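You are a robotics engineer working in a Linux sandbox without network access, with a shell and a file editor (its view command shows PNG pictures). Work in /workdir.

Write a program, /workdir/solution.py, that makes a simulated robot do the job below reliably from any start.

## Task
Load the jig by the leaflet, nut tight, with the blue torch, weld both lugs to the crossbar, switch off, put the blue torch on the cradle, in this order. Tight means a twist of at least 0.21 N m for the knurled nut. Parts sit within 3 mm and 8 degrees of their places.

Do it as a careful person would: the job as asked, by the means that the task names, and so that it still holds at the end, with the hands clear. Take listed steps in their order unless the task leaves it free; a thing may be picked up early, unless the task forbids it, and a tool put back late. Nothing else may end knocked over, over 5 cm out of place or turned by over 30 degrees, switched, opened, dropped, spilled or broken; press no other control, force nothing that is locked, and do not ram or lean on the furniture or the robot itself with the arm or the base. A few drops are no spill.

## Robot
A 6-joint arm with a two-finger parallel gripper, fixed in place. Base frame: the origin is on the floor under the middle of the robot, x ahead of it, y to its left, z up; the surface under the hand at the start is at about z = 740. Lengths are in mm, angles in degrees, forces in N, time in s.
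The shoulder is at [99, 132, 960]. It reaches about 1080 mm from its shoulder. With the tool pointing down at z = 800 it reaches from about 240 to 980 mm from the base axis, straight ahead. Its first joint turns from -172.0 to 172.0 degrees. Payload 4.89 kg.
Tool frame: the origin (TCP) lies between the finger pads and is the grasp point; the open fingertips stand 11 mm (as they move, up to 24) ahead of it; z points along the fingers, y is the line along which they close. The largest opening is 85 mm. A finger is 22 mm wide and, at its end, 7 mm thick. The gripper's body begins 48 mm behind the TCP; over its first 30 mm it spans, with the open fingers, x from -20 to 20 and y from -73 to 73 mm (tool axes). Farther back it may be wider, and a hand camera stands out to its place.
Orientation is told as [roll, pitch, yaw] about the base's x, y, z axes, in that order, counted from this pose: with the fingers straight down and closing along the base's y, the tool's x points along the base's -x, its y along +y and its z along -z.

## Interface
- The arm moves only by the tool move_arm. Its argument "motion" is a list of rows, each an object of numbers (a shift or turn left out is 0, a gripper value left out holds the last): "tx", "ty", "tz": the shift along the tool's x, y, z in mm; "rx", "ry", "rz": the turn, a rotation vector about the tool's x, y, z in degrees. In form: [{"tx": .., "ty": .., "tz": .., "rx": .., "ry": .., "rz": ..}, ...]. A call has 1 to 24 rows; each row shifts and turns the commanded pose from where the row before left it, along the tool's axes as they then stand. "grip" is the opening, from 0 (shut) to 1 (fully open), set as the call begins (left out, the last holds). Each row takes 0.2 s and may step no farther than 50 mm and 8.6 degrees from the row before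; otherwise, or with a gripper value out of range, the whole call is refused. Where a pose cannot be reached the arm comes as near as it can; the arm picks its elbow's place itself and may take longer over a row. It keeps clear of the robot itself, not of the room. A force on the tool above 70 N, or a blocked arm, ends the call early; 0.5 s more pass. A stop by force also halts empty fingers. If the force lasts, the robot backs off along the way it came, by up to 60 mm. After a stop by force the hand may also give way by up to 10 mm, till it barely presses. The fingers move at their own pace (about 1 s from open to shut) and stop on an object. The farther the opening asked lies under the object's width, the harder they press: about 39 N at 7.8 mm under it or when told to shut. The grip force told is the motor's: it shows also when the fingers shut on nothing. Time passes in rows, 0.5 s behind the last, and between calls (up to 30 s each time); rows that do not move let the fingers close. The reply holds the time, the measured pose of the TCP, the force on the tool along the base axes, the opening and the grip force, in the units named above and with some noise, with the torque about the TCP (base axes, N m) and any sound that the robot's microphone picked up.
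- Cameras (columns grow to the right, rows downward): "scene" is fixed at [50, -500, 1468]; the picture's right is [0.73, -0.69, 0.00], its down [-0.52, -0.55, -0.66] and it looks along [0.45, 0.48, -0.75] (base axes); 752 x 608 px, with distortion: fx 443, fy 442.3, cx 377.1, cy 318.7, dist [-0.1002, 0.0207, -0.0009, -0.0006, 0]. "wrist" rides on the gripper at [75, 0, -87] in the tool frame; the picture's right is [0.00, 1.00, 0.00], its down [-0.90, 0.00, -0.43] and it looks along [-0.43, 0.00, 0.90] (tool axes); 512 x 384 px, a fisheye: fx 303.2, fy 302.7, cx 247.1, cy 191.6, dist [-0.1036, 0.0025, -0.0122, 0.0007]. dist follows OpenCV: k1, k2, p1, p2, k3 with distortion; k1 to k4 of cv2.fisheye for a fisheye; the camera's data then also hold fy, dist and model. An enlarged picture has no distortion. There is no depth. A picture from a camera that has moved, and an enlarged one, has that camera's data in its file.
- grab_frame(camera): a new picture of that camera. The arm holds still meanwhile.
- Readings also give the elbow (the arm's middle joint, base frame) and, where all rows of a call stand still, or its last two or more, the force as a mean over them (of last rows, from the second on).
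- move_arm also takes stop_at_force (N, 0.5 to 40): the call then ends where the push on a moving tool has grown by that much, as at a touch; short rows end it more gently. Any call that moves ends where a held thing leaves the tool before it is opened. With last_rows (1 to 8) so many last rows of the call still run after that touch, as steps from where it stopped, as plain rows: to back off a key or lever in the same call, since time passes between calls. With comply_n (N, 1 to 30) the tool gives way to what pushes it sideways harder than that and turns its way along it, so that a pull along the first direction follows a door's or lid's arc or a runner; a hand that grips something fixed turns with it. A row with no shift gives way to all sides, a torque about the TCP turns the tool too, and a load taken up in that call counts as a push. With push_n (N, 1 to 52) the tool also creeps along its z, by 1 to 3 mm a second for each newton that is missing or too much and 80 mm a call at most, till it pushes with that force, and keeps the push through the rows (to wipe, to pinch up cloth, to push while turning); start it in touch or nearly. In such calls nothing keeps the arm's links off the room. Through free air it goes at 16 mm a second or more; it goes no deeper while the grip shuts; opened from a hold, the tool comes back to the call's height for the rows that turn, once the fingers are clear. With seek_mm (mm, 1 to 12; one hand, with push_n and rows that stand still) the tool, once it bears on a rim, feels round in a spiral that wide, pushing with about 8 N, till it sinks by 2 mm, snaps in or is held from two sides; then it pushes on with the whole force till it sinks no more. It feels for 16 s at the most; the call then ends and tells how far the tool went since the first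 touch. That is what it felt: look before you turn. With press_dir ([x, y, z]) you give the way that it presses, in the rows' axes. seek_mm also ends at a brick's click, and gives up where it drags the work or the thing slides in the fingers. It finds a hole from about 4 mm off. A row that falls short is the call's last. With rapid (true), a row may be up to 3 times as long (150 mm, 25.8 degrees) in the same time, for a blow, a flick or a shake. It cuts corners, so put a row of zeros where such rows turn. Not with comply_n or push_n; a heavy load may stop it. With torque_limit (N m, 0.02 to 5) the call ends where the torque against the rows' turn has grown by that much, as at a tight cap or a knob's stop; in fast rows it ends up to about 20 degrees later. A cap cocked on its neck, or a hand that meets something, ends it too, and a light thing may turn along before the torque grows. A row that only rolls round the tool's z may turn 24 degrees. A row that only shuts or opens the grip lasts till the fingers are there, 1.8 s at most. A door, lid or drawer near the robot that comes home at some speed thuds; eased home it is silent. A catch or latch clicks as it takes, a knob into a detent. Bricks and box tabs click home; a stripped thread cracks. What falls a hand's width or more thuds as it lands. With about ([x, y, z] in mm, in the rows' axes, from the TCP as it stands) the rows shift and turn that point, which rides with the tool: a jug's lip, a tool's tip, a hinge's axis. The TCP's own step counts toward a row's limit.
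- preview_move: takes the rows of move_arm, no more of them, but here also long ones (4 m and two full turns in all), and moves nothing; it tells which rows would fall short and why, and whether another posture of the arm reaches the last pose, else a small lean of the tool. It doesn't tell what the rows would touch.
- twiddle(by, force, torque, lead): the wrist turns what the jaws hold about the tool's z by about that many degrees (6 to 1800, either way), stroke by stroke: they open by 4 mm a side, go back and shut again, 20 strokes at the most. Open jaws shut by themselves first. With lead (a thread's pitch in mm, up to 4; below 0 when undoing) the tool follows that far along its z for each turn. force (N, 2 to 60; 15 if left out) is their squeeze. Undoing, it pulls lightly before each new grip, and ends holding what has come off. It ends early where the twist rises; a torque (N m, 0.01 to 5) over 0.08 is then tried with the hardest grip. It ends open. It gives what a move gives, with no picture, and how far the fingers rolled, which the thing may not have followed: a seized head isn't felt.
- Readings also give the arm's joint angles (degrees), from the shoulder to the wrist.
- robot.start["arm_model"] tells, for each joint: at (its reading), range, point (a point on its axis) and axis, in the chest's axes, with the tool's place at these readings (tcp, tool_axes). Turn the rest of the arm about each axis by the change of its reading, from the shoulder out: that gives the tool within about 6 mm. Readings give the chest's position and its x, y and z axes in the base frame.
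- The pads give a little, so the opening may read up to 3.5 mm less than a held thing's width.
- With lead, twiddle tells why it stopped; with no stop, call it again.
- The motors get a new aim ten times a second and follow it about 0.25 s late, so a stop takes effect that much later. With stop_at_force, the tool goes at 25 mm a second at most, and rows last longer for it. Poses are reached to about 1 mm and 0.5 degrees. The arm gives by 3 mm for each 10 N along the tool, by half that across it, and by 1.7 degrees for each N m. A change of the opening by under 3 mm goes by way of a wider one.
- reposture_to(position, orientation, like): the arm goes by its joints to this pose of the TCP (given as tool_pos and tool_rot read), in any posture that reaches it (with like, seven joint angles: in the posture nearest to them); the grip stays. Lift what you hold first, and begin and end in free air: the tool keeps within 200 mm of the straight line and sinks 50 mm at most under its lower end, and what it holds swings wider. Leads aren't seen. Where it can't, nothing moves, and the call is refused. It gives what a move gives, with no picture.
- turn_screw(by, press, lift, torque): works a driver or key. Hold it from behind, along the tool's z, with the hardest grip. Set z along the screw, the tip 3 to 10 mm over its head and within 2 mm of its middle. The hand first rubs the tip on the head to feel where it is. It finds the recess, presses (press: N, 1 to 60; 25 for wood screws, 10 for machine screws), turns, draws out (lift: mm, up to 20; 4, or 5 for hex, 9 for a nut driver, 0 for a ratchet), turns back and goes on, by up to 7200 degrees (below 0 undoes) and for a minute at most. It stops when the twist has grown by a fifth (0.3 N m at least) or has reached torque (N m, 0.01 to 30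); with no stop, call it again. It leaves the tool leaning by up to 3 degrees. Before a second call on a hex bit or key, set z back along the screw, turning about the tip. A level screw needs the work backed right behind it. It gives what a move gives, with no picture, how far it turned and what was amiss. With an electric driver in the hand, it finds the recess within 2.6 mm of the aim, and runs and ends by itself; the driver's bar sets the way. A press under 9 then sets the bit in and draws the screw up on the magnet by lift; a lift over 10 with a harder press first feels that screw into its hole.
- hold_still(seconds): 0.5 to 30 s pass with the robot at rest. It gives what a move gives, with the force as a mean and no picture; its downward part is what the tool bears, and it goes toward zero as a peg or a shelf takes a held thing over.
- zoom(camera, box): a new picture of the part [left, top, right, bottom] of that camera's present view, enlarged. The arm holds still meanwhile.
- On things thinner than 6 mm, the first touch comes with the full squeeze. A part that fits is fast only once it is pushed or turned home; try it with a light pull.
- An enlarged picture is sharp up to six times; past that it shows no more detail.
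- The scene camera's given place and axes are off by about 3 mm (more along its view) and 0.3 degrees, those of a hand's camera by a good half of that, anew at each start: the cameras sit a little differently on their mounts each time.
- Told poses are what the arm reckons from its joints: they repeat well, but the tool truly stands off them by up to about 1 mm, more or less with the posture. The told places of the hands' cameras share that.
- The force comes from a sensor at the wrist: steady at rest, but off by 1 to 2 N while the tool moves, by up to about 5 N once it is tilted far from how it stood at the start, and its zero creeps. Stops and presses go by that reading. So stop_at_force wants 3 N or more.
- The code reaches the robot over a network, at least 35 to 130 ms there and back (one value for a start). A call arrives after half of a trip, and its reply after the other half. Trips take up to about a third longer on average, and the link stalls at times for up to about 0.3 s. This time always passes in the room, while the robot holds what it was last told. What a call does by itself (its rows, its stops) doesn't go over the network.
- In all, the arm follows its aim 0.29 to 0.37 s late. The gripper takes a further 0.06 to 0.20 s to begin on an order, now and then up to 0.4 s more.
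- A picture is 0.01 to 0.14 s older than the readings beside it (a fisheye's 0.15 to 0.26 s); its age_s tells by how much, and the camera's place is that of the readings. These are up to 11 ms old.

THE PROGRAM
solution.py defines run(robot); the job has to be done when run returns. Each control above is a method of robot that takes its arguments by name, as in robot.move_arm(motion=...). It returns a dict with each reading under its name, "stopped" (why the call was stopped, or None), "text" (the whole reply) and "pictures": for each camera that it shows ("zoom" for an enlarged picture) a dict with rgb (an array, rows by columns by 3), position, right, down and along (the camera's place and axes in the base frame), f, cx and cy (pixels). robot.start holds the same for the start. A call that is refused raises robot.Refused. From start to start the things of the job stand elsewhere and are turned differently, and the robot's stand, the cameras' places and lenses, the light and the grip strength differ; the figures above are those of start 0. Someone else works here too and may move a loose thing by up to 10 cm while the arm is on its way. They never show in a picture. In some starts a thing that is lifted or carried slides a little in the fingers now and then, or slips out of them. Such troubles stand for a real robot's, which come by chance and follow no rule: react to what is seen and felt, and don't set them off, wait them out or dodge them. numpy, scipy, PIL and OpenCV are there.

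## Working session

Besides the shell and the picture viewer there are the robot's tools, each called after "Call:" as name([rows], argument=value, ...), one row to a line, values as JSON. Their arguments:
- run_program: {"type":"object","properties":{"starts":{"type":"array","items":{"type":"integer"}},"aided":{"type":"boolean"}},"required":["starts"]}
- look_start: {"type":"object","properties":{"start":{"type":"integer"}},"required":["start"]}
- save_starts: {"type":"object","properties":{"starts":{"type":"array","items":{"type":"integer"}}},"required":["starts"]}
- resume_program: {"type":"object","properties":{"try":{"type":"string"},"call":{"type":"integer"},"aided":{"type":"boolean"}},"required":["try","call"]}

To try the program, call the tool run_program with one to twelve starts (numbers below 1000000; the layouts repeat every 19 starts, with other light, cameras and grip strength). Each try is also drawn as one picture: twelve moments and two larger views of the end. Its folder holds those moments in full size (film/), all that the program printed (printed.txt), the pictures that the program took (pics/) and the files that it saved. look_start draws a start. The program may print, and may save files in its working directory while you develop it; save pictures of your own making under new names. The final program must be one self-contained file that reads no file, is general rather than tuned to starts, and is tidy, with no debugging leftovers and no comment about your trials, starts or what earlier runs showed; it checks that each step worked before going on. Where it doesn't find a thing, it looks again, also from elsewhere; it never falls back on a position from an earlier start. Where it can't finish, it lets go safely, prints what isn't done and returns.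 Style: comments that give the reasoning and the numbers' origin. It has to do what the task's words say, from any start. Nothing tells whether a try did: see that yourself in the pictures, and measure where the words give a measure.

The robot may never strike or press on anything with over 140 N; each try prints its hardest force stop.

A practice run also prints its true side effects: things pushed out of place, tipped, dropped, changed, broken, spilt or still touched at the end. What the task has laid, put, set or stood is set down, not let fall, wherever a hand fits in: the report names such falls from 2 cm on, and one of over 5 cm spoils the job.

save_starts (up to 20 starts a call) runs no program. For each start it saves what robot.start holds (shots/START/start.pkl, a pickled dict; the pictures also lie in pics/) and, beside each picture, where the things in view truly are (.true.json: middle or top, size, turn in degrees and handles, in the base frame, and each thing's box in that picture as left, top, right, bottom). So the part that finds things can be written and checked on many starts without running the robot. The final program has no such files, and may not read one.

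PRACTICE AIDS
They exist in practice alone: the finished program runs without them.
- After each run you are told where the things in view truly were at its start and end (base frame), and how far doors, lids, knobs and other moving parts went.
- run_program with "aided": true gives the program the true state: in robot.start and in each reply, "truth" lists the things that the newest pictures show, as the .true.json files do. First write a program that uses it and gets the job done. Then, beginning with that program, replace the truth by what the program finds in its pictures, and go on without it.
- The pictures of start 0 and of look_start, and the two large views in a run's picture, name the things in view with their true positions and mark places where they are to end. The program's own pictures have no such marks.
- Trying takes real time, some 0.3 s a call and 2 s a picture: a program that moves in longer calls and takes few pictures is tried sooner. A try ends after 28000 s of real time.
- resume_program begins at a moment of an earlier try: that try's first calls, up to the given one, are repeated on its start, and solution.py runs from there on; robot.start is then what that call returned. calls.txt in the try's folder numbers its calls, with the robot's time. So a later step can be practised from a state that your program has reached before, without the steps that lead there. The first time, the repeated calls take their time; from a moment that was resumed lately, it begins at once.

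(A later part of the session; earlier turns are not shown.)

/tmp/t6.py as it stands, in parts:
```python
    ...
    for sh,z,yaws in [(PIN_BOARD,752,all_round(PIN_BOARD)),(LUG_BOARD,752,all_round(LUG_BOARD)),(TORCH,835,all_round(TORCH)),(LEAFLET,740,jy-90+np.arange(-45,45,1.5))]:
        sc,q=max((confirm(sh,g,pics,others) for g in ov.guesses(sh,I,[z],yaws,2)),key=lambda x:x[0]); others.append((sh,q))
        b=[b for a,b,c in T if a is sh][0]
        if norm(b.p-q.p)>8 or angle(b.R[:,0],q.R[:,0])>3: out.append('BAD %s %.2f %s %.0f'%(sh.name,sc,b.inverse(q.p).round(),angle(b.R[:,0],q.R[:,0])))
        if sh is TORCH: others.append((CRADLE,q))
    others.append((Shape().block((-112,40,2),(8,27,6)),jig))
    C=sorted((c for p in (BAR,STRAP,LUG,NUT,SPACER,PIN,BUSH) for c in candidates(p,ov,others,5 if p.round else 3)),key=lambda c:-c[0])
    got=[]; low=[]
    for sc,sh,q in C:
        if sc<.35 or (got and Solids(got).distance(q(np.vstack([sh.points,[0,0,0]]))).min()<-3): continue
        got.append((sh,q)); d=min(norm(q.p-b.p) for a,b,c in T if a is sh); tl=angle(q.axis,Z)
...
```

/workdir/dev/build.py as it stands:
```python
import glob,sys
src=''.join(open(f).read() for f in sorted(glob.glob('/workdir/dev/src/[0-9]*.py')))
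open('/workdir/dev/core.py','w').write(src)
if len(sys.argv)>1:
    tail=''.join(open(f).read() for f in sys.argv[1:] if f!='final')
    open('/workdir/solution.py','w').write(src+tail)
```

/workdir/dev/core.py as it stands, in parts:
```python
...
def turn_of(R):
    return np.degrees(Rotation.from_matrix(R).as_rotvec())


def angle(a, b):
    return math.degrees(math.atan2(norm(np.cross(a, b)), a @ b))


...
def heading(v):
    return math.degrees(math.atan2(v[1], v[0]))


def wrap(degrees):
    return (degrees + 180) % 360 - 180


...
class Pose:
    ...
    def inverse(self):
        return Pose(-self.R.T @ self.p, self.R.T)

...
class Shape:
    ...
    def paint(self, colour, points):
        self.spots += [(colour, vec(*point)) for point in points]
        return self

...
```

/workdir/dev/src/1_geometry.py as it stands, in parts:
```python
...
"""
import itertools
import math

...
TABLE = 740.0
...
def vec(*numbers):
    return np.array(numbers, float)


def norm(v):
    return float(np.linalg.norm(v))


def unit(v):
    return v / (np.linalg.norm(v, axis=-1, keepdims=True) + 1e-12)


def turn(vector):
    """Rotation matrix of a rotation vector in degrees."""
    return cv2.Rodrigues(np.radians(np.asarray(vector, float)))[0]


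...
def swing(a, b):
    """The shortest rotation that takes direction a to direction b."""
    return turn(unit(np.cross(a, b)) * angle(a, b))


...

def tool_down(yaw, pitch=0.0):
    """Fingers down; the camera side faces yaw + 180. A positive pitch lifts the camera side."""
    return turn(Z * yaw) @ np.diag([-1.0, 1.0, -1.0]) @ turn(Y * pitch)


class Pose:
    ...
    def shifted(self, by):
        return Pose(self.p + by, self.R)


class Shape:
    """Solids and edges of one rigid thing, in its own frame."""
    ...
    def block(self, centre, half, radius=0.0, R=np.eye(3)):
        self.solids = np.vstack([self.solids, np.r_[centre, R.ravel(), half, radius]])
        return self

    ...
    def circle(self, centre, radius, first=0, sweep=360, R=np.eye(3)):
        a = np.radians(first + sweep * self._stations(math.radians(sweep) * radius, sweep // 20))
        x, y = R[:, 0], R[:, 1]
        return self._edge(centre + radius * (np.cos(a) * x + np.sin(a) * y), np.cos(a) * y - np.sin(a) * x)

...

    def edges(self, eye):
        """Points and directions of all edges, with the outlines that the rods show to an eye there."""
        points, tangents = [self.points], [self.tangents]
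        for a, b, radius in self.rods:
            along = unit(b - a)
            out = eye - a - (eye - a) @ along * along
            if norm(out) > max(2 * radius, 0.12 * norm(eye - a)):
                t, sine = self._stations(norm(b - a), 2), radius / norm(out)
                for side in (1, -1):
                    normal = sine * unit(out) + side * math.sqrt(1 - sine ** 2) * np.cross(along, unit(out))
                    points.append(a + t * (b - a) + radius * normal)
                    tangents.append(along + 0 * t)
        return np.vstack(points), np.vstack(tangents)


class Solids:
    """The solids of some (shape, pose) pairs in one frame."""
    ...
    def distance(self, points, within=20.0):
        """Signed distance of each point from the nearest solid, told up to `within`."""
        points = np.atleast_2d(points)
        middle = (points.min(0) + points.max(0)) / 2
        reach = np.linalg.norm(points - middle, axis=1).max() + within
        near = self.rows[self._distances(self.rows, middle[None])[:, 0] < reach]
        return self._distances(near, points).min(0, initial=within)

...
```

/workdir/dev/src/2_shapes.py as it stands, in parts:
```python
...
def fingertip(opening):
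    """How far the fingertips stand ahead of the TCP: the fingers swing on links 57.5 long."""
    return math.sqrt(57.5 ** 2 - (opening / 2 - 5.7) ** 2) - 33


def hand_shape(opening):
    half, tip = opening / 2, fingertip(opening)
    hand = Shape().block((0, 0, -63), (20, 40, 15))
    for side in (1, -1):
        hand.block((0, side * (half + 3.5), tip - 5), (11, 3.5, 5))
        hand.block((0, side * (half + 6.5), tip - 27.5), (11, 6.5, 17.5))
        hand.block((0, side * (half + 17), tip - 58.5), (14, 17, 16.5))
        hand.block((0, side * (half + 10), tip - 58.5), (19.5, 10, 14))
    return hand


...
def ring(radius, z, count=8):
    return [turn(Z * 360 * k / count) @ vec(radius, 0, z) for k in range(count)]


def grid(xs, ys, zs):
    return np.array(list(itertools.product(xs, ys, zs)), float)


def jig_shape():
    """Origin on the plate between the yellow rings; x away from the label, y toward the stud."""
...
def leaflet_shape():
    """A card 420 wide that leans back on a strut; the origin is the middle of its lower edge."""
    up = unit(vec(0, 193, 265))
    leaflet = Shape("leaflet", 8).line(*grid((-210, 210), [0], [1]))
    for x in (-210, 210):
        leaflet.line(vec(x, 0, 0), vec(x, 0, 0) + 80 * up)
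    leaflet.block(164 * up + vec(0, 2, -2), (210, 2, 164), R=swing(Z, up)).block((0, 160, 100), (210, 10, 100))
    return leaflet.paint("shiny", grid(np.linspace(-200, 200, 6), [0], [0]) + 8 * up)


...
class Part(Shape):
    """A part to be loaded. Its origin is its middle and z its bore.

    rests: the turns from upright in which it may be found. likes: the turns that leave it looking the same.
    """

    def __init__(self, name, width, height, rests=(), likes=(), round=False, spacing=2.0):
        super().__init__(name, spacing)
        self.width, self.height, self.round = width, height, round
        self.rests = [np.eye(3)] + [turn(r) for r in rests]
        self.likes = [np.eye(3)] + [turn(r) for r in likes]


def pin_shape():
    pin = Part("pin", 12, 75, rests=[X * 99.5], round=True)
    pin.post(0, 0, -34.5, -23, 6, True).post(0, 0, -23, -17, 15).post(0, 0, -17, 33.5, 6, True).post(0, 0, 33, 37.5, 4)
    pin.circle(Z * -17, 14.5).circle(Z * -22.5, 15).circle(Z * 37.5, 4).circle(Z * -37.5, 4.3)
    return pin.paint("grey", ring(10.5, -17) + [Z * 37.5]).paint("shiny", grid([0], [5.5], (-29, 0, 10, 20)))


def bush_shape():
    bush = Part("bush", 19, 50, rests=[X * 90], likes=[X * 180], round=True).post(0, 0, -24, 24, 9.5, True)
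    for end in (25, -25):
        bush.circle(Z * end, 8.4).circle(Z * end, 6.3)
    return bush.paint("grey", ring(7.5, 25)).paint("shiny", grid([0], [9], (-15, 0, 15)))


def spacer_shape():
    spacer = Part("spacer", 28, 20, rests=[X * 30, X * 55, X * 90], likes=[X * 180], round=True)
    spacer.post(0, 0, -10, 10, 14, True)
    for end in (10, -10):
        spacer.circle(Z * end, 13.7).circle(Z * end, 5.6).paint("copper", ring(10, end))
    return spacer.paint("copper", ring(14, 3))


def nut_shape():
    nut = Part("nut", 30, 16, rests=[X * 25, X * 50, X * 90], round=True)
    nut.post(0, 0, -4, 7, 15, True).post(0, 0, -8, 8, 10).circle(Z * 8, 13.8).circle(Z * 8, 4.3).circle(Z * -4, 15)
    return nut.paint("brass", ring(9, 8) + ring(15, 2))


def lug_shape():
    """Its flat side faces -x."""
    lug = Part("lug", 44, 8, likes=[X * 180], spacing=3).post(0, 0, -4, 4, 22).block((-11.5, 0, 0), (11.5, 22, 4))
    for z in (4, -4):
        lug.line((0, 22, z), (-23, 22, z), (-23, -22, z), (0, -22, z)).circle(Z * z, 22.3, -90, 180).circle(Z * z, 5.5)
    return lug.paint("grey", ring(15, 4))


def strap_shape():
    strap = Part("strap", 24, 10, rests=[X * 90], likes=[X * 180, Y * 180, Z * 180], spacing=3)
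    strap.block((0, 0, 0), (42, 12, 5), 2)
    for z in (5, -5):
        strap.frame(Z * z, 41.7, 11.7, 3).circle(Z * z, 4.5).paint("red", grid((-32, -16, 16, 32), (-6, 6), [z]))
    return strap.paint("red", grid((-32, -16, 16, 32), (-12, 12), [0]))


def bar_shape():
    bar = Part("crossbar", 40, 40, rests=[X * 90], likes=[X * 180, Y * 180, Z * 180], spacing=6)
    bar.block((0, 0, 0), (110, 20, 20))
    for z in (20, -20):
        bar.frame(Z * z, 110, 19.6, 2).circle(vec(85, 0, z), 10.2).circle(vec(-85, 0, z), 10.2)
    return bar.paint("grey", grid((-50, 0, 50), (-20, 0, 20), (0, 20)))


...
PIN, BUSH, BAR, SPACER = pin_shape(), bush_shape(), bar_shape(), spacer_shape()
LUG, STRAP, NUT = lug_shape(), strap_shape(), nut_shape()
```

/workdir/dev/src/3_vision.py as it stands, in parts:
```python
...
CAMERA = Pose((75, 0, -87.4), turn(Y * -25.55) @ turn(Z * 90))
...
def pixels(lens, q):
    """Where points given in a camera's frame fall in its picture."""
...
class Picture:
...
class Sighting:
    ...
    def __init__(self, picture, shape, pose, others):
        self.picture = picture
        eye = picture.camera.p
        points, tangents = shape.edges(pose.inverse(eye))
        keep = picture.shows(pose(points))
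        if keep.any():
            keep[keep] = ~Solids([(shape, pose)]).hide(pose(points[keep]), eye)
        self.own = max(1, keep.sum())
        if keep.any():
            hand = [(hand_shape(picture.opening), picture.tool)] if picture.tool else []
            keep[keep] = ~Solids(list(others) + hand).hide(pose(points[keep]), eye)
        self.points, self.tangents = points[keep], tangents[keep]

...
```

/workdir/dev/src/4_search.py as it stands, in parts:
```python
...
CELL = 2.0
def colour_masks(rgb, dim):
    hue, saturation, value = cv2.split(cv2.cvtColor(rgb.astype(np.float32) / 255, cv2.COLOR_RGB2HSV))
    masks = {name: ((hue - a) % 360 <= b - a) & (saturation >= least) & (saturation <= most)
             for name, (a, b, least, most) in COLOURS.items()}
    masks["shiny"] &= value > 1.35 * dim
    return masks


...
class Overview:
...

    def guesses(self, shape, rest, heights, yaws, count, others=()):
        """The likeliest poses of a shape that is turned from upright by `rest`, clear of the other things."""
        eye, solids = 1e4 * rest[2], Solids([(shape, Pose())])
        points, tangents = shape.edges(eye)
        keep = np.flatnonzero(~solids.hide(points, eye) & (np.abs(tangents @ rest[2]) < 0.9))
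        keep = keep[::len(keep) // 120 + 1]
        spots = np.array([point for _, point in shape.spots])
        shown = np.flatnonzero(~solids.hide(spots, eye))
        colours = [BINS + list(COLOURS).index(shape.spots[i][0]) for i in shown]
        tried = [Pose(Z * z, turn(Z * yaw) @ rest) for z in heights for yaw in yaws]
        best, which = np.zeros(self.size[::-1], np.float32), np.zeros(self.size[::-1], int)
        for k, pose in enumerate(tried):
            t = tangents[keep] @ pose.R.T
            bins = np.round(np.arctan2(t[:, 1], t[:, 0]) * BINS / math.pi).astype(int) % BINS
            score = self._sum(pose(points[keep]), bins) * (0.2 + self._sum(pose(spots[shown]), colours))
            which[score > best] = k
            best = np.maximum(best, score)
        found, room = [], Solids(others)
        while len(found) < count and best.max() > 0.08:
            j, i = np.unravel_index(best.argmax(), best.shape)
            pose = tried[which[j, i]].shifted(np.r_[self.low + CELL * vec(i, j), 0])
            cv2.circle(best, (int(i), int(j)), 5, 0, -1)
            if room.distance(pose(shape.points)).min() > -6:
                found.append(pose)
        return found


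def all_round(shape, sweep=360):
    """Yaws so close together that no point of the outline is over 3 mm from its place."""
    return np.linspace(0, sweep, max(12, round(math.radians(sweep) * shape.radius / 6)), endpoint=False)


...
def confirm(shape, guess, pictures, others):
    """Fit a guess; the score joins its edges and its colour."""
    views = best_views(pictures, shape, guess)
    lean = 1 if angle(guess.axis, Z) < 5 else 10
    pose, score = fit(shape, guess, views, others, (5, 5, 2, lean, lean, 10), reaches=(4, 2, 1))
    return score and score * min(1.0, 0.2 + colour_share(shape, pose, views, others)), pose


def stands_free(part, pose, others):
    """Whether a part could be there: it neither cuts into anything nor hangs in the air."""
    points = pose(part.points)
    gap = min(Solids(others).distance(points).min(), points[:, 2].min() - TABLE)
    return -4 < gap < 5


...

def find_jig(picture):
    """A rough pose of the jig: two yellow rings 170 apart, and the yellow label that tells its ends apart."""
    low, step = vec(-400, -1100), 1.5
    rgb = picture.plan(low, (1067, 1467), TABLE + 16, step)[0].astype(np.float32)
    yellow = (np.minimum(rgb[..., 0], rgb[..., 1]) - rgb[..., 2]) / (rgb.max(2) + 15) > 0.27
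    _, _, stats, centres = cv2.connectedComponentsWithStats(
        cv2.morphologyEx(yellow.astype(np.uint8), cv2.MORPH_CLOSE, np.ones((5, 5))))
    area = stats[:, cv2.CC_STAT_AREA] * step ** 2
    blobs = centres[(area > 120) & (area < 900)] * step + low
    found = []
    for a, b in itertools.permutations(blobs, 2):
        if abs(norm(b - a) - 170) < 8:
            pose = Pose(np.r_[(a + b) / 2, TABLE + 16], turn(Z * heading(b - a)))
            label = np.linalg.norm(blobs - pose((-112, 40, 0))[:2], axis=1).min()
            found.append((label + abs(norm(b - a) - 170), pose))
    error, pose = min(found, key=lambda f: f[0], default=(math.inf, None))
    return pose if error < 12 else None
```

View /tmp/a.png

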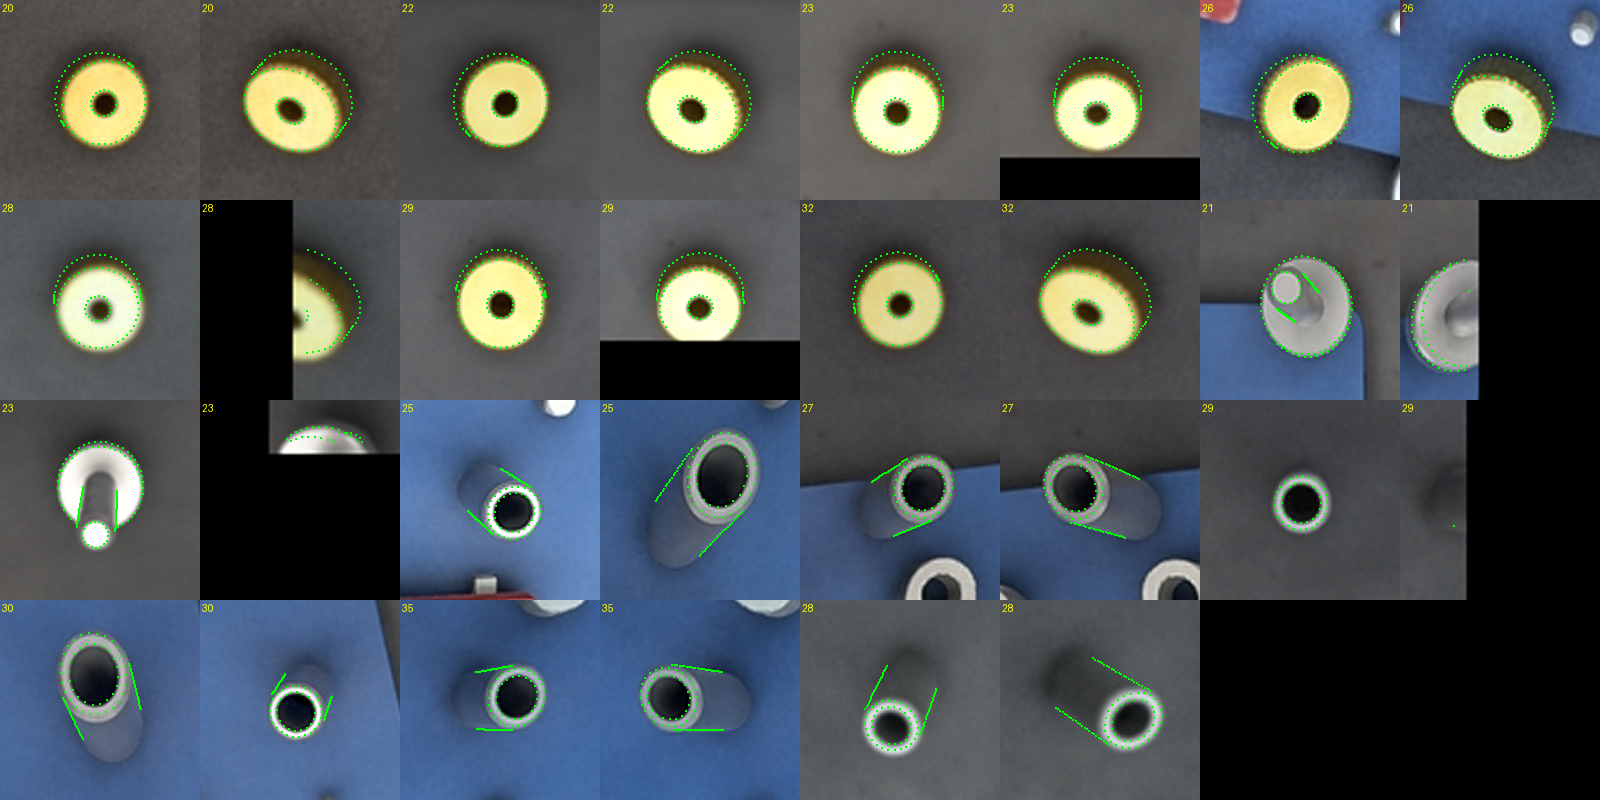

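```bash
cd /workdir/dev/src; python3 - <<'E'
p='1_geometry.py'; s=open(p).read()
s=s.replace('''    def edges(self, eye):''','''    def bulk(self, spacing):
        """Points all through the solids."""
        points = []
        for row in self.solids:
            half, radius = row[12:15], row[15]
            q = grid(*(np.linspace(-h, h, math.ceil(2 * h / spacing) + 1) for h in half))
            core = np.clip(q[:, :2], radius - half[:2], half[:2] - radius)
            out = q[:, :2] - core
            q[:, :2] = core + unit(out) * np.minimum(np.linalg.norm(out, axis=1, keepdims=True), radius)
            points.append(q @ row[3:12].reshape(3, 3).T + row[:3])
        return np.vstack(points)

    def edges(self, eye):''')
s=s.replace('''def tool_down(''','''def grid(xs, ys, zs):
    return np.array(list(itertools.product(xs, ys, zs)), float)


def tool_down(''')
s=s.replace("import itertools\n","import functools\nimport itertools\n")
open(p,'w').write(s)
p='2_shapes.py'; s=open(p).read()
s=s.replace('''def grid(xs, ys, zs):
    return np.array(list(itertools.product(xs, ys, zs)), float)


''','')
s=s.replace('''        self.likes = [np.eye(3)] + [turn(r) for r in likes]
''','''        self.likes = [np.eye(3)] + [turn(r) for r in likes]

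    @functools.cached_property
    def body(self):
        """Points all through the part, but for its bore."""
        points = self.bulk(10 if self.radius > 60 else 5)
        return points[np.hypot(points[:, 0], points[:, 1]) > 5.5]
''')
s=s.replace('''.block((0, 160, 100), (210, 10, 100))
''','''.block((0, 160, 100), (210, 10, 100))
    leaflet.block(82 * up + vec(0, 22, -16), (210, 25, 82), R=swing(Z, up)).block((0, 100, 0), (210, 95, 7))
''')
s=s.replace("bush.circle(Z * end, 8.4).circle(Z * end, 6.3)","bush.circle(Z * end, 8.4).circle(Z * end, 6.3).circle(Z * end * 0.952, 9.5)")
open(p,'w').write(s)
p='4_search.py'; s=open(p).read()
s=s.replace('''    masks["shiny"] &=''','''    masks["brass"] |= (hue > 45) & (hue < 100) & (saturation > 0.1) & (value > 0.92)  # in a glare
    masks["shiny"] &=''')
s=s.replace('''heights, yaws, count, others=()):
        """The likeliest poses of a shape that is turned from upright by `rest`, clear of the other things."""''','''z, yaws):
        """Poses of a shape at height z, turned from upright by `rest`, the likeliest first."""''')
s=s.replace("for z in heights for yaw in yaws]","for yaw in yaws]")
s=s[:s.index("        found, room = []")]+'''        for _ in range(80):
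            j, i = np.unravel_index(best.argmax(), best.shape)
            if best[j, i] < 0.08:
                break
            yield tried[which[j, i]].shifted(np.r_[self.low + CELL * vec(i, j), 0])
            cv2.circle(best, (int(i), int(j)), 5, 0, -1)


'''+s[s.index("def all_round"):]
s=s[:s.index("def stands_free")]+'''def could_rest(part, pose, room, play):
    """Whether a part could be there: it neither cuts into anything nor hangs in the air."""
    points = pose(part.body)
    return abs(min(room.distance(points).min(), points[:, 2].min() - TABLE)) < play


def candidates(part, overview, others, count):
    """Scored poses of a part in every way that it may rest, on the table or on a board or the jig."""
    room = Solids(others)
    for rest, floor in itertools.product(part.rests, (TABLE, TABLE + 15)):
        upright = rest[2, 2] > 0.99
        yaws = [0] if upright and part.round else all_round(part, 180 if part in (BAR, STRAP, BUSH) else 360)
        guesses = overview.guesses(part, rest, floor - (part.body @ rest[2]).min(), yaws)
        for guess in itertools.islice((g for g in guesses if could_rest(part, g, room, 5.5)), count):
            score, pose = confirm(part, guess, overview.pictures, others)
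            if could_rest(part, pose, room, 4):
                yield score * (1 if upright else 0.9), part, pose


'''+s[s.index("def find_jig"):]
open(p,'w').write(s)
p='/tmp/t6.py'; s=open(p).read()
s=s.replace("ov.guesses(sh,I,[z],yaws,2))","itertools.islice(ov.guesses(sh,I,z,yaws),3))").replace(">8 or angle",">15 or angle")
s=s.replace("    others.append((Shape().block((-112,40,2),(8,27,6)),jig))\n","    decoys=Solids([(Shape().block((-112,40,0),(10,28,40)),jig),(Shape().block((0,0,-90),(75,36,40)),others[3][1])])\n")
s=s.replace("        if sc<.35 or (got and Solids(got).distance(q(np.vstack([sh.points,[0,0,0]]))).min()<-3): continue","        if sc<.4 or (got and Solids(got).distance(q(sh.body)).min()<-3) or (sh in (NUT,SPACER) and decoys.distance(q.p)[0]<0): continue").replace("5 if p.round else 3","4 if p.round else 2")
open(p,'w').write(s)
E
cd ..; python3 build.py; export OMP_NUM_THREADS=1 OPENBLAS_NUM_THREADS=1; (python3 /tmp/t6.py 19 20 21 22 23 24 25 26 27 28 > /tmp/o1 & python3 /tmp/t6.py 29 30 31 32 33 34 35 36 37 > /tmp/o2; wait); cat /tmp/o1 /tmp/o2
```

```text
start 19 FP bus 0.45[-54 -21  22]/0 | nut 0.69/50 cro 0.68 pin 0.66 bus 0.53/88 | 22
start 20 | lug 0.70 cro 0.67 bus 0.63 pin 0.61 | 22
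start 21 FP pin 0.70[-122  417   24]/0 MISS pin [-121  417   33] | cro 0.73 bus 0.71 spa 0.60 pin 0.58 | 34
start 22 FP cro 0.42[-142    5   18]/100 | pin 0.75 pin 0.74 bus 0.63 bus 0.60/92 | 34
start 23 FP cro 0.51[ 24 145   0]/1 FP bus 0.46[-26 -14  24]/0 FP cro 0.46[-141   35   18]/100 FP bus 0.41[155 217   4]/0 MISS crossbar [ 41 145   3] MISS pin [160 221  20] | lug 0.74 nut 0.69 bus 0.64 bus 0.61 | 36
start 24 | lug 0.76 pin 0.73 cro 0.67 pin 0.51/99 | 23
start 25 FP bus 0.46[ 68 463  11]/0 FP pin 0.41[296 220  -4]/97 | nut 0.76 bus 0.71 pin 0.71 bus 0.70 | 35
start 26 | cro 0.74 pin 0.72 nut 0.71 pin 0.65 | 36
start 27 FP pin 0.42[278 224  -3]/92 | lug 0.81 lug 0.78 nut 0.77 pin 0.68 | 23
start 28 FP lug 0.45[-190  626  -12]/0 | cro 0.71 pin 0.63 bus 0.54 bus 0.45/84 | 32
start 29 FP cro 0.48[-141   19   19]/100 FP bus 0.42[225 234   8]/81 | nut 0.73 cro 0.71 lug 0.69 lug 0.67 | 34
start 30 FP bus 0.41[-148  -27    7]/101 | cro 0.79 nut 0.78 pin 0.74 bus 0.74 | 34
start 31 | pin 0.79 bus 0.68 cro 0.67 bus 0.58 | 22
start 32 FP lug 0.49[-192  627  -11]/0 | cro 0.72 bus 0.70 pin 0.66 bus 0.66 | 34
start 33 FP cro 0.48[-145   55   19]/100 FP pin 0.42[ -82 -430   33]/0 | nut 0.75/18 bus 0.73 bus 0.73 pin 0.47/97 | 37
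start 34 | lug 0.76 pin 0.74 cro 0.68 bus 0.57/88 | 22
start 35 FP cro 0.41[-141   55   18]/100 | lug 0.77 pin 0.75 bus 0.73 nut 0.69 | 36
start 36 FP bus 0.50[-148   -3    8]/99 FP bus 0.42[-151   11   -6]/97 FP lug 0.41[-188  633  -12]/0 | lug 0.75 pin 0.75 bus 0.71 pin 0.65 | 35
start 37 FP cro 0.45[-142   39   17]/100 | cro 0.73 pin 0.69 lug 0.68 nut 0.67 | 34
```

```bash
cd /workdir/dev/src; python3 - <<'E'
p='2_shapes.py'; s=open(p).read()
s=s.replace('''def hand_shape(opening):
    half, tip = opening / 2, fingertip(opening)
    hand = Shape().block((0, 0, -63), (20, 40, 15))
    for side in (1, -1):
        hand.block((0, side * (half + 3.5), tip - 5), (11, 3.5, 5))
        hand.block((0, side * (half + 6.5), tip - 27.5), (11, 6.5, 17.5))
        hand.block((0, side * (half + 17), tip - 58.5), (14, 17, 16.5))
        hand.block((0, side * (half + 10), tip - 58.5), (19.5, 10, 14))
    return hand
''','''def finger_shape(opening):
    half, tip, fingers = opening / 2, fingertip(opening), Shape()
    for side in (1, -1):
        fingers.block((0, side * (half + 3.5), tip - 5), (11, 3.5, 5))
        fingers.block((0, side * (half + 6.5), tip - 27.5), (11, 6.5, 17.5))
    return fingers


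def palm_shape(opening):
    half, tip, palm = opening / 2, fingertip(opening), Shape().block((0, 0, -63), (20, 40, 15))
    for side in (1, -1):
        palm.block((0, side * (half + 17), tip - 58.5), (14, 17, 16.5))
        palm.block((0, side * (half + 10), tip - 58.5), (19.5, 10, 14))
    return palm


@functools.lru_cache(None)
def hand_points(opening):
    return np.vstack([finger_shape(opening).bulk(5.6), palm_shape(opening).bulk(10)])


# Balls (x, y, z, radius) round the gripper's body, the wrist and the camera with its bracket.
HAND_BALLS = np.array([(0, 0, -112, 44), (0, 0, -145, 46), (0, 0, -190, 50), (75, 0, -92, 33), (50, 0, -115, 25)])
''')
s=s.replace('''    rests: the turns from upright in which it may be found. likes: the turns that leave it looking the same.
    """

    def __init__(self, name, width, height, rests=(), likes=(), round=False, spacing=2.0):
        super().__init__(name, spacing)
        self.width, self.height, self.round = width, height, round
''','''    width: between the pads, which close along y. rests: the turns from upright in which it may be found.
    likes: the turns that leave it looking the same.
    """

    def __init__(self, name, count, width, rests=(), likes=(), round=False, spacing=2.0):
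        super().__init__(name, spacing)
        self.count, self.width, self.round = count, width, round
        self.flank = self.bites = self.full = None
''')
s=s.replace('''    @functools.cached_property
    def body''','''    def gripped(self, flank, full, xs, zs):
        """flank: points that the pads can press on; `full` of them make a sure grip. The fingertips go to (x, z)."""
        self.flank, self.full, self.bites = flank, full, grid(xs, [0], zs)
        return self

    @functools.cached_property
    def body''')
s=s.replace('Part("pin", 12, 75,','Part("pin", 2, 12,').replace('Part("bush", 19, 50,','Part("bush", 2, 19,').replace('Part("spacer", 28, 20,','Part("spacer", 2, 28,').replace('Part("nut", 30, 16,','Part("nut", 1, 30,').replace('Part("lug", 44, 8,','Part("lug", 2, 44,').replace('Part("strap", 24, 10, rests=[X * 90],','Part("strap", 1, 24,').replace('Part("crossbar", 40, 40, rests=[X * 90],','Part("crossbar", 1, 40,')
s=s.replace('''    return pin.paint(''','''    pin.gripped(grid([0], [0], range(-16, 34)), 28, [0], (5, -3, -9, 13))
    return pin.paint(''')
s=s.replace('''    return bush.paint(''','''    bush.gripped(grid([0], [0], range(-24, 24)), 25, [0], (-2, -9, 6, 13))
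    return bush.paint(''')
s=s.replace('''    return spacer.paint("copper", ring(14''','''    spacer.gripped(grid([0], [0], range(-10, 10)), 16, [0], (-6.5, -3, 0))
    return spacer.paint("copper", ring(14''')
s=s.replace('''    return nut.paint(''','''    nut.gripped(grid([0], [0], range(-4, 7)), 11, [0], (-4.5, -2, 0))
    return nut.paint(''')
s=s.replace('''    return lug.paint(''','''    lug.gripped(grid(range(-19, 0, 3), [0], np.arange(-3.5, 4)), 56, [-9], (-6, -2))
    return lug.paint(''')
s=s.replace('''    return strap.paint("red", grid((-32, -16, 16, 32), (-12''','''    strap.gripped(grid(range(-40, 41, 4), [0], np.arange(-4.5, 5)), 50, (0, 8, -8), (-7, -3))
    return strap.paint("red", grid((-32, -16, 16, 32), (-12''')
s=s.replace('''    return bar.paint(''','''    bar.gripped(grid(range(-60, 61, 4), [0], range(-19, 20, 2)), 55, (0, 14, -14, 21, -21, 28, -28, 42, -42), (-4, 4))
    return bar.paint(''')
s+='''
# The leaflet's order. Each step: the part, its place in the jig, and how far it sinks once it is over its guide.
# The crossbar has 0.7 of play on the bushes and goes to the far side of it, to leave room for the lugs.
STEPS = ([(PIN, Pose((u, 0, 23)), 14.5) for u in (-85, 85)]
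         + [(BUSH, Pose((u, 0, 31)), 55) for u in (-85, 85)]
         + [(BAR, Pose((0, 0.3, 26)), 55)]
         + [(SPACER, Pose((u, -43.3, 10)), 30) for u in (-45, 45)]
         + [(LUG, Pose((u, -43.3, 24), turn(Z * -90)), 10) for u in (-45, 45)]
         + [(STRAP, Pose((0, 38, 51), turn(Z * 90)), 30)]
         + [(NUT, Pose((0, 38, 72)), 12)])
'''
open(p,'w').write(s)
p='3_vision.py'; s=open(p).read()
s=s.replace('''            hand = [(hand_shape(picture.opening), picture.tool)] if picture.tool else []
''','''            hand = [(make(picture.opening), picture.tool) for make in (finger_shape, palm_shape)]
''')
open(p,'w').write(s)
E
cat > 5_arm.py <<'E'


# ---------------------------------------------------------------- the arm

# From the arm's model: the first joint's place, the wrist's offset from it, and the lengths of the links.
BASE, SIDESTEP, UPPER_ARM, FOREARM, WRIST, HAND = vec(60, 0, 960), 134, 425, 392, 100, 242
TOUCH = 6  # a push that the wrist's sensor tells safely from its own noise


class Upset(Exception):
    """Something didn't go as planned; the step has to begin again with a fresh look."""


def posture(tool):
    """First joint, last joint and points along wrist and forearm, elbow up; None if out of easy reach."""
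    wrist = tool.p - HAND * tool.axis - BASE
    if norm(wrist[:2]) < 230:
        return None
    first = heading(wrist) - math.degrees(math.asin(SIDESTEP / norm(wrist[:2])))
    out, side = turn(Z * first).T[:2]
    link = unit(np.cross(tool.axis, side))
    knee = wrist - WRIST * link - SIDESTEP * side
    bend = (knee @ knee - UPPER_ARM ** 2 - FOREARM ** 2) / (2 * UPPER_ARM * FOREARM)
    last = math.degrees(math.atan2(tool.R[:, 0] @ np.cross(link, tool.axis), -tool.R[:, 0] @ link))
    if not -0.93 < bend < 0.965 or abs(first) > 165 or abs(last) > 170 or abs(tool.axis @ side) > 0.9:
        return None
    shoulder = math.atan2(knee @ out, knee[2]) - math.atan2(FOREARM * math.sqrt(1 - bend ** 2),
                                                            UPPER_ARM + FOREARM * bend)
    elbow = UPPER_ARM * (math.sin(shoulder) * out + math.cos(shoulder) * Z)
    chain = [wrist, wrist - WRIST * link, knee, knee + 0.3 * (elbow - knee)]
    return first, last, BASE + np.array(chain + [(a + b) / 2 for a, b in zip(chain, chain[1:])])


def between(a, b, step):
    """The poses of the rows from a to b. The tool turns the way round that the last joint allows."""
    def lean_and_yaw(tool):
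        lean = swing(-Z, tool.axis)
        yaw, joints = heading(-lean.T @ tool.R[:, 0]), posture(tool)
        middle = joints[0] - joints[1] if joints else heading(tool.p)
        return np.r_[turn_of(lean), middle + wrap(yaw - middle)]

    first, last = lean_and_yaw(a), lean_and_yaw(b)
    if norm(turn_of(b.R @ a.R.T)) < 5 and norm(b.p - a.p) < 150:
        last[3] = first[3] + wrap(last[3] - first[3])
    rows = max(1, math.ceil(norm(b.p - a.p) / step), math.ceil((norm((last - first)[:3]) + abs(last - first)[3]) / 8))
    poses = []
    for t in np.arange(1, rows + 1) / rows:
        angles = first + t * (last - first)
        poses.append(Pose(a.p + t * (b.p - a.p), turn(angles[:3]) @ tool_down(angles[3])))
    return poses


class Arm:
    def __init__(self, robot):
        self.robot, self.reading = robot, robot.start
        self.lens = robot.start["pictures"]["wrist"]
        self.mount = CAMERA

    @property
    def pose(self):
        rotation = Rotation.from_euler("xyz", self.reading["tool_rot"], degrees=True)
        return Pose(self.reading["tool_pos"], rotation.as_matrix() @ tool_down(0))

    @property
    def opening(self):
        return self.reading["opening"]

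    def follow(self, poses, rest=0, **options):
        """Go through the poses, a row each, then stand still for `rest` rows. Tells why it stopped, if it did."""
        poses = list(poses)
        poses += poses[-1:] * rest
        for i in range(0, len(poses), 24):
            rows, chunk = [], poses[i:i + 24]
            # Where the arm lags, the first row is taken from where it truly is and may need company.
            lead = between(self.pose, chunk[0], 49)
            if len(lead) > 1 and (norm(chunk[0].p - self.pose.p) > 49.5
                                  or norm(turn_of(chunk[0].R @ self.pose.R.T)) > 8.5):
                return self.follow(lead + poses[i + 1:], **options)
            for a, b in zip([self.pose] + chunk, chunk):
                step = a.inverse @ b
                rows.append(dict(zip(("tx", "ty", "tz", "rx", "ry", "rz"), np.r_[step.p, turn_of(step.R)].tolist())))
            self.reading = self.robot.move_arm(motion=rows, **options)
            if self.reading["stopped"]:
                return self.reading["stopped"]
        return None

    def move(self, target, step=40, **options):
        return self.follow(between(self.pose, target, step), **options)

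    def feel(self, target, force=TOUCH, step=5):
        """Go slowly, and stop at a touch."""
        return self.move(target, step, stop_at_force=force)

    def grip(self, opening):
        self.reading = self.robot.move_arm(motion=[{"tx": 0}], grip=opening / 85)

    def picture(self, point, half):
        """An enlarged picture that reaches about `half` mm round a point."""
        q = (self.pose @ self.mount).inverse(point)
        size = vec(*self.lens["rgb"].shape[1::-1])
        reach = np.clip(self.lens["f"] * math.atan(half / norm(q)), 30, size.min() / 2 - 1)
        centre = np.clip(pixels(self.lens, q[None])[0], reach, size - reach)
        box = [int(round(edge)) for edge in (*(centre - reach), *(centre + reach))]
        data = self.robot.zoom(camera="wrist", box=box)["pictures"]["zoom"]
        return Picture(data, self.pose.p, self.opening, self.mount)
E
cat > 6_plan.py <<'E'


# ---------------------------------------------------------------- planning

CRUISE = TABLE + 105  # nothing that moves across the table hangs lower: a pin on the jig stands 91 high
SIGHT = turn(Y * -11) @ Z  # a line of sight in the tool's frame, midway between the fingers and the picture's top


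def lowest(tool, points):
    balls = tool(HAND_BALLS[:, :3])[:, 2] - HAND_BALLS[:, 3]
    return min(tool(points)[:, 2].min(), balls.min())


def clearance(tool, points, room):
    """How far the arm and these points of the tool's frame keep from everything; -inf if out of reach."""
    joints = posture(tool)
    if joints is None:
        return -math.inf
    centres = np.vstack([tool(HAND_BALLS[:, :3]), joints[2]])
    radii = np.r_[HAND_BALLS[:, 3], [65] * len(joints[2])]
    gap = min(lowest(tool, points) - TABLE, (np.minimum(room.distance(centres, 90), centres[:, 2] - TABLE) - radii).min())
    return gap if gap < 0 else min(gap, room.distance(tool(points)).min())


def route(start, target, points, room):
    """Rows up from start, across, and to above the target: as low as is clear, drawn in where the reach ends."""
    def above(tool, z, pull):
        return Pose(np.r_[tool.p[:2] - pull * unit(tool.p[:2]), z], tool.R)

    turning = between(start, Pose(start.p, target.R), 40)
    safe = CRUISE + max(tool.p[2] - lowest(tool, points) for tool in [start] + turning)
    end = above(target, max(target.p[2], CRUISE + target.p[2] - lowest(target, points)), 0)
    while posture(end) is None and end.p[2] > target.p[2]:
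        end = above(end, max(end.p[2] - 10, target.p[2]), 0)
    best = (-math.inf, None)
    for rise, pull in itertools.product((0, 40, 90, 160, 260), (0, 60, 160)):
        z = max(safe, min(start.p[2], target.p[2])) + rise
        stops = [start, above(start, max(z, start.p[2]), pull), above(target, max(z, target.p[2]), pull), end]
        legs = [between(a, b, 40) if norm(a.p - b.p) + norm(turn_of(a.R @ b.R.T)) > 0.01 else []
                for a, b in zip(stops, stops[1:])]
        # The ends were checked when they were chosen; the way across has to keep well clear.
        gap = min([clearance(tool, points, room) + 8 for tool in legs[0] + legs[2]]
                  + [clearance(tool, points, room) for tool in legs[1]] + [20])
        if gap > best[0]:
            best = (gap, legs[0] + legs[1] + legs[2] or [end])
        if gap >= 10:
            break
    if best[0] < 3:
        raise Upset("no clear way for the arm")
    return best[1]


def cheapest(options, extra):
    """The option with the least sum of its own cost and a dearer one, worked out only as far as needed."""
    best = (math.inf, None)
    for cost, option in sorted(options, key=lambda o: o[0]):
        if cost >= best[0]:
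            break
        total = cost + extra(option)
        if total < best[0]:
            best = (total, option)
    return best


def wrist_cost(tool, last=0.0):
    """For turning the last joint from `last`, and for coming near its ends."""
    joints = posture(tool)
    if joints is None or abs(joints[1]) > 155:
        return math.inf
    return abs(joints[1] - last) / 600 + (max(0, abs(joints[1]) - 110) / 60) ** 2


def lean_cost(tool):
    lean = angle(tool.axis, -Z)
    return math.inf if lean > 62 else (lean / 40) ** 2 + (tool.R[2, 1] / 0.3) ** 2


def crowding(tool, openings, room, rise):
    """The cost of the hand standing there and going up from there: infinite where it would touch."""
    wide = hand_points(max(openings))
    if posture(tool.shifted(Z * rise)) is None or any(clearance(tool, hand_points(o), room) < 1.5 for o in openings):
        return math.inf
    gap = min(clearance(tool.shifted(Z * up), wide, room) for up in (7, 20, rise))
    return math.inf if gap < 2 else (max(0, 8 - gap) / 4) ** 2


@functools.lru_cache(None)
def holds(part):
    """Ways to hold a part, as (cost, the tool in the part's frame); the pads close along the part's y."""
    found, tip, own = [], fingertip(part.width), Solids([(part, Pose())])
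    pitches = np.arange(-120, 121, 7.5) if part.round else (0, 10, -10, 20, -20)
    for pitch, (rank, bite) in itertools.product(pitches, enumerate(part.bites)):
        for deeper in (0, -2, 2, 5) if abs(pitch) > 20 else [0]:
            R = tool_down(0, pitch)
            tool = Pose(bite - (tip - deeper) * R[:, 2], R)
            x, _, z = tool.inverse(part.flank).T
            share = min(1.0, ((abs(x) < 11) & (z < tip) & (z > tip - 37)).sum() / part.full)
            if share > 0.35 and own.distance(tool(hand_points(part.width + 4))).min() > 1.9:
                found.append((3 * (1 - share) ** 2 + 0.04 * rank, tool))
    return found


def spins(part):
    return [Pose(R=turn(Z * a)) for a in range(0, 360, 15)] if part.round else [Pose()]


Plan = collections.namedtuple("Plan", "hold opening goal")


def plan_carry(part, pose, goals, room, tool_now):
    """A hold that is clear both where the part is and at one of the goals, or None."""
    last = (posture(tool_now) or (0, 0))[1]
    likes = [spin @ Pose(R=like) for spin in spins(part) for like in part.likes]
    goals = [goal @ like for goal in goals for like in likes]
    axes, closing = np.array([goal.R[2] for goal in goals]), (part.width, part.width + 8)

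    @functools.lru_cache(None)
    def placing(grip):
        upward = np.flatnonzero(axes @ grip.axis < -0.45)
        options = [(lean_cost(goals[i] @ grip) + wrist_cost(goals[i] @ grip), goals[i]) for i in upward]
        return cheapest(options, lambda goal: crowding(goal @ grip, closing, room, 60))

    def rest_of_cost(option):
        start, grip, opening = option
        cost = placing(grip)[0]
        return cost if cost == math.inf else cost + crowding(start @ grip, (part.width, opening), room, 50)

    options = []
    for start, (cost, grip) in itertools.product([pose @ spin for spin in spins(part)] + (
            [] if part.round else [pose @ Pose(R=turn(Z * 180))] if len(part.likes) > 2 else []), holds(part)):
        tool = start @ grip
        cost += lean_cost(tool)
        if cost < math.inf and tool(grid((-11, 11), [0], [fingertip(part.width)]))[:, 2].min() > TABLE + 1.4:
            cost += wrist_cost(tool, last)
            options += [(cost + tight, (start, grip, part.width + play)) for play, tight in ((16, 0), (8, 0.8))]
    cost, option = cheapest(options, rest_of_cost)
    return option and (option[0], Plan(option[1].inverse, option[2], placing(option[1])[1]))
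E
```

```text
(no output)
```

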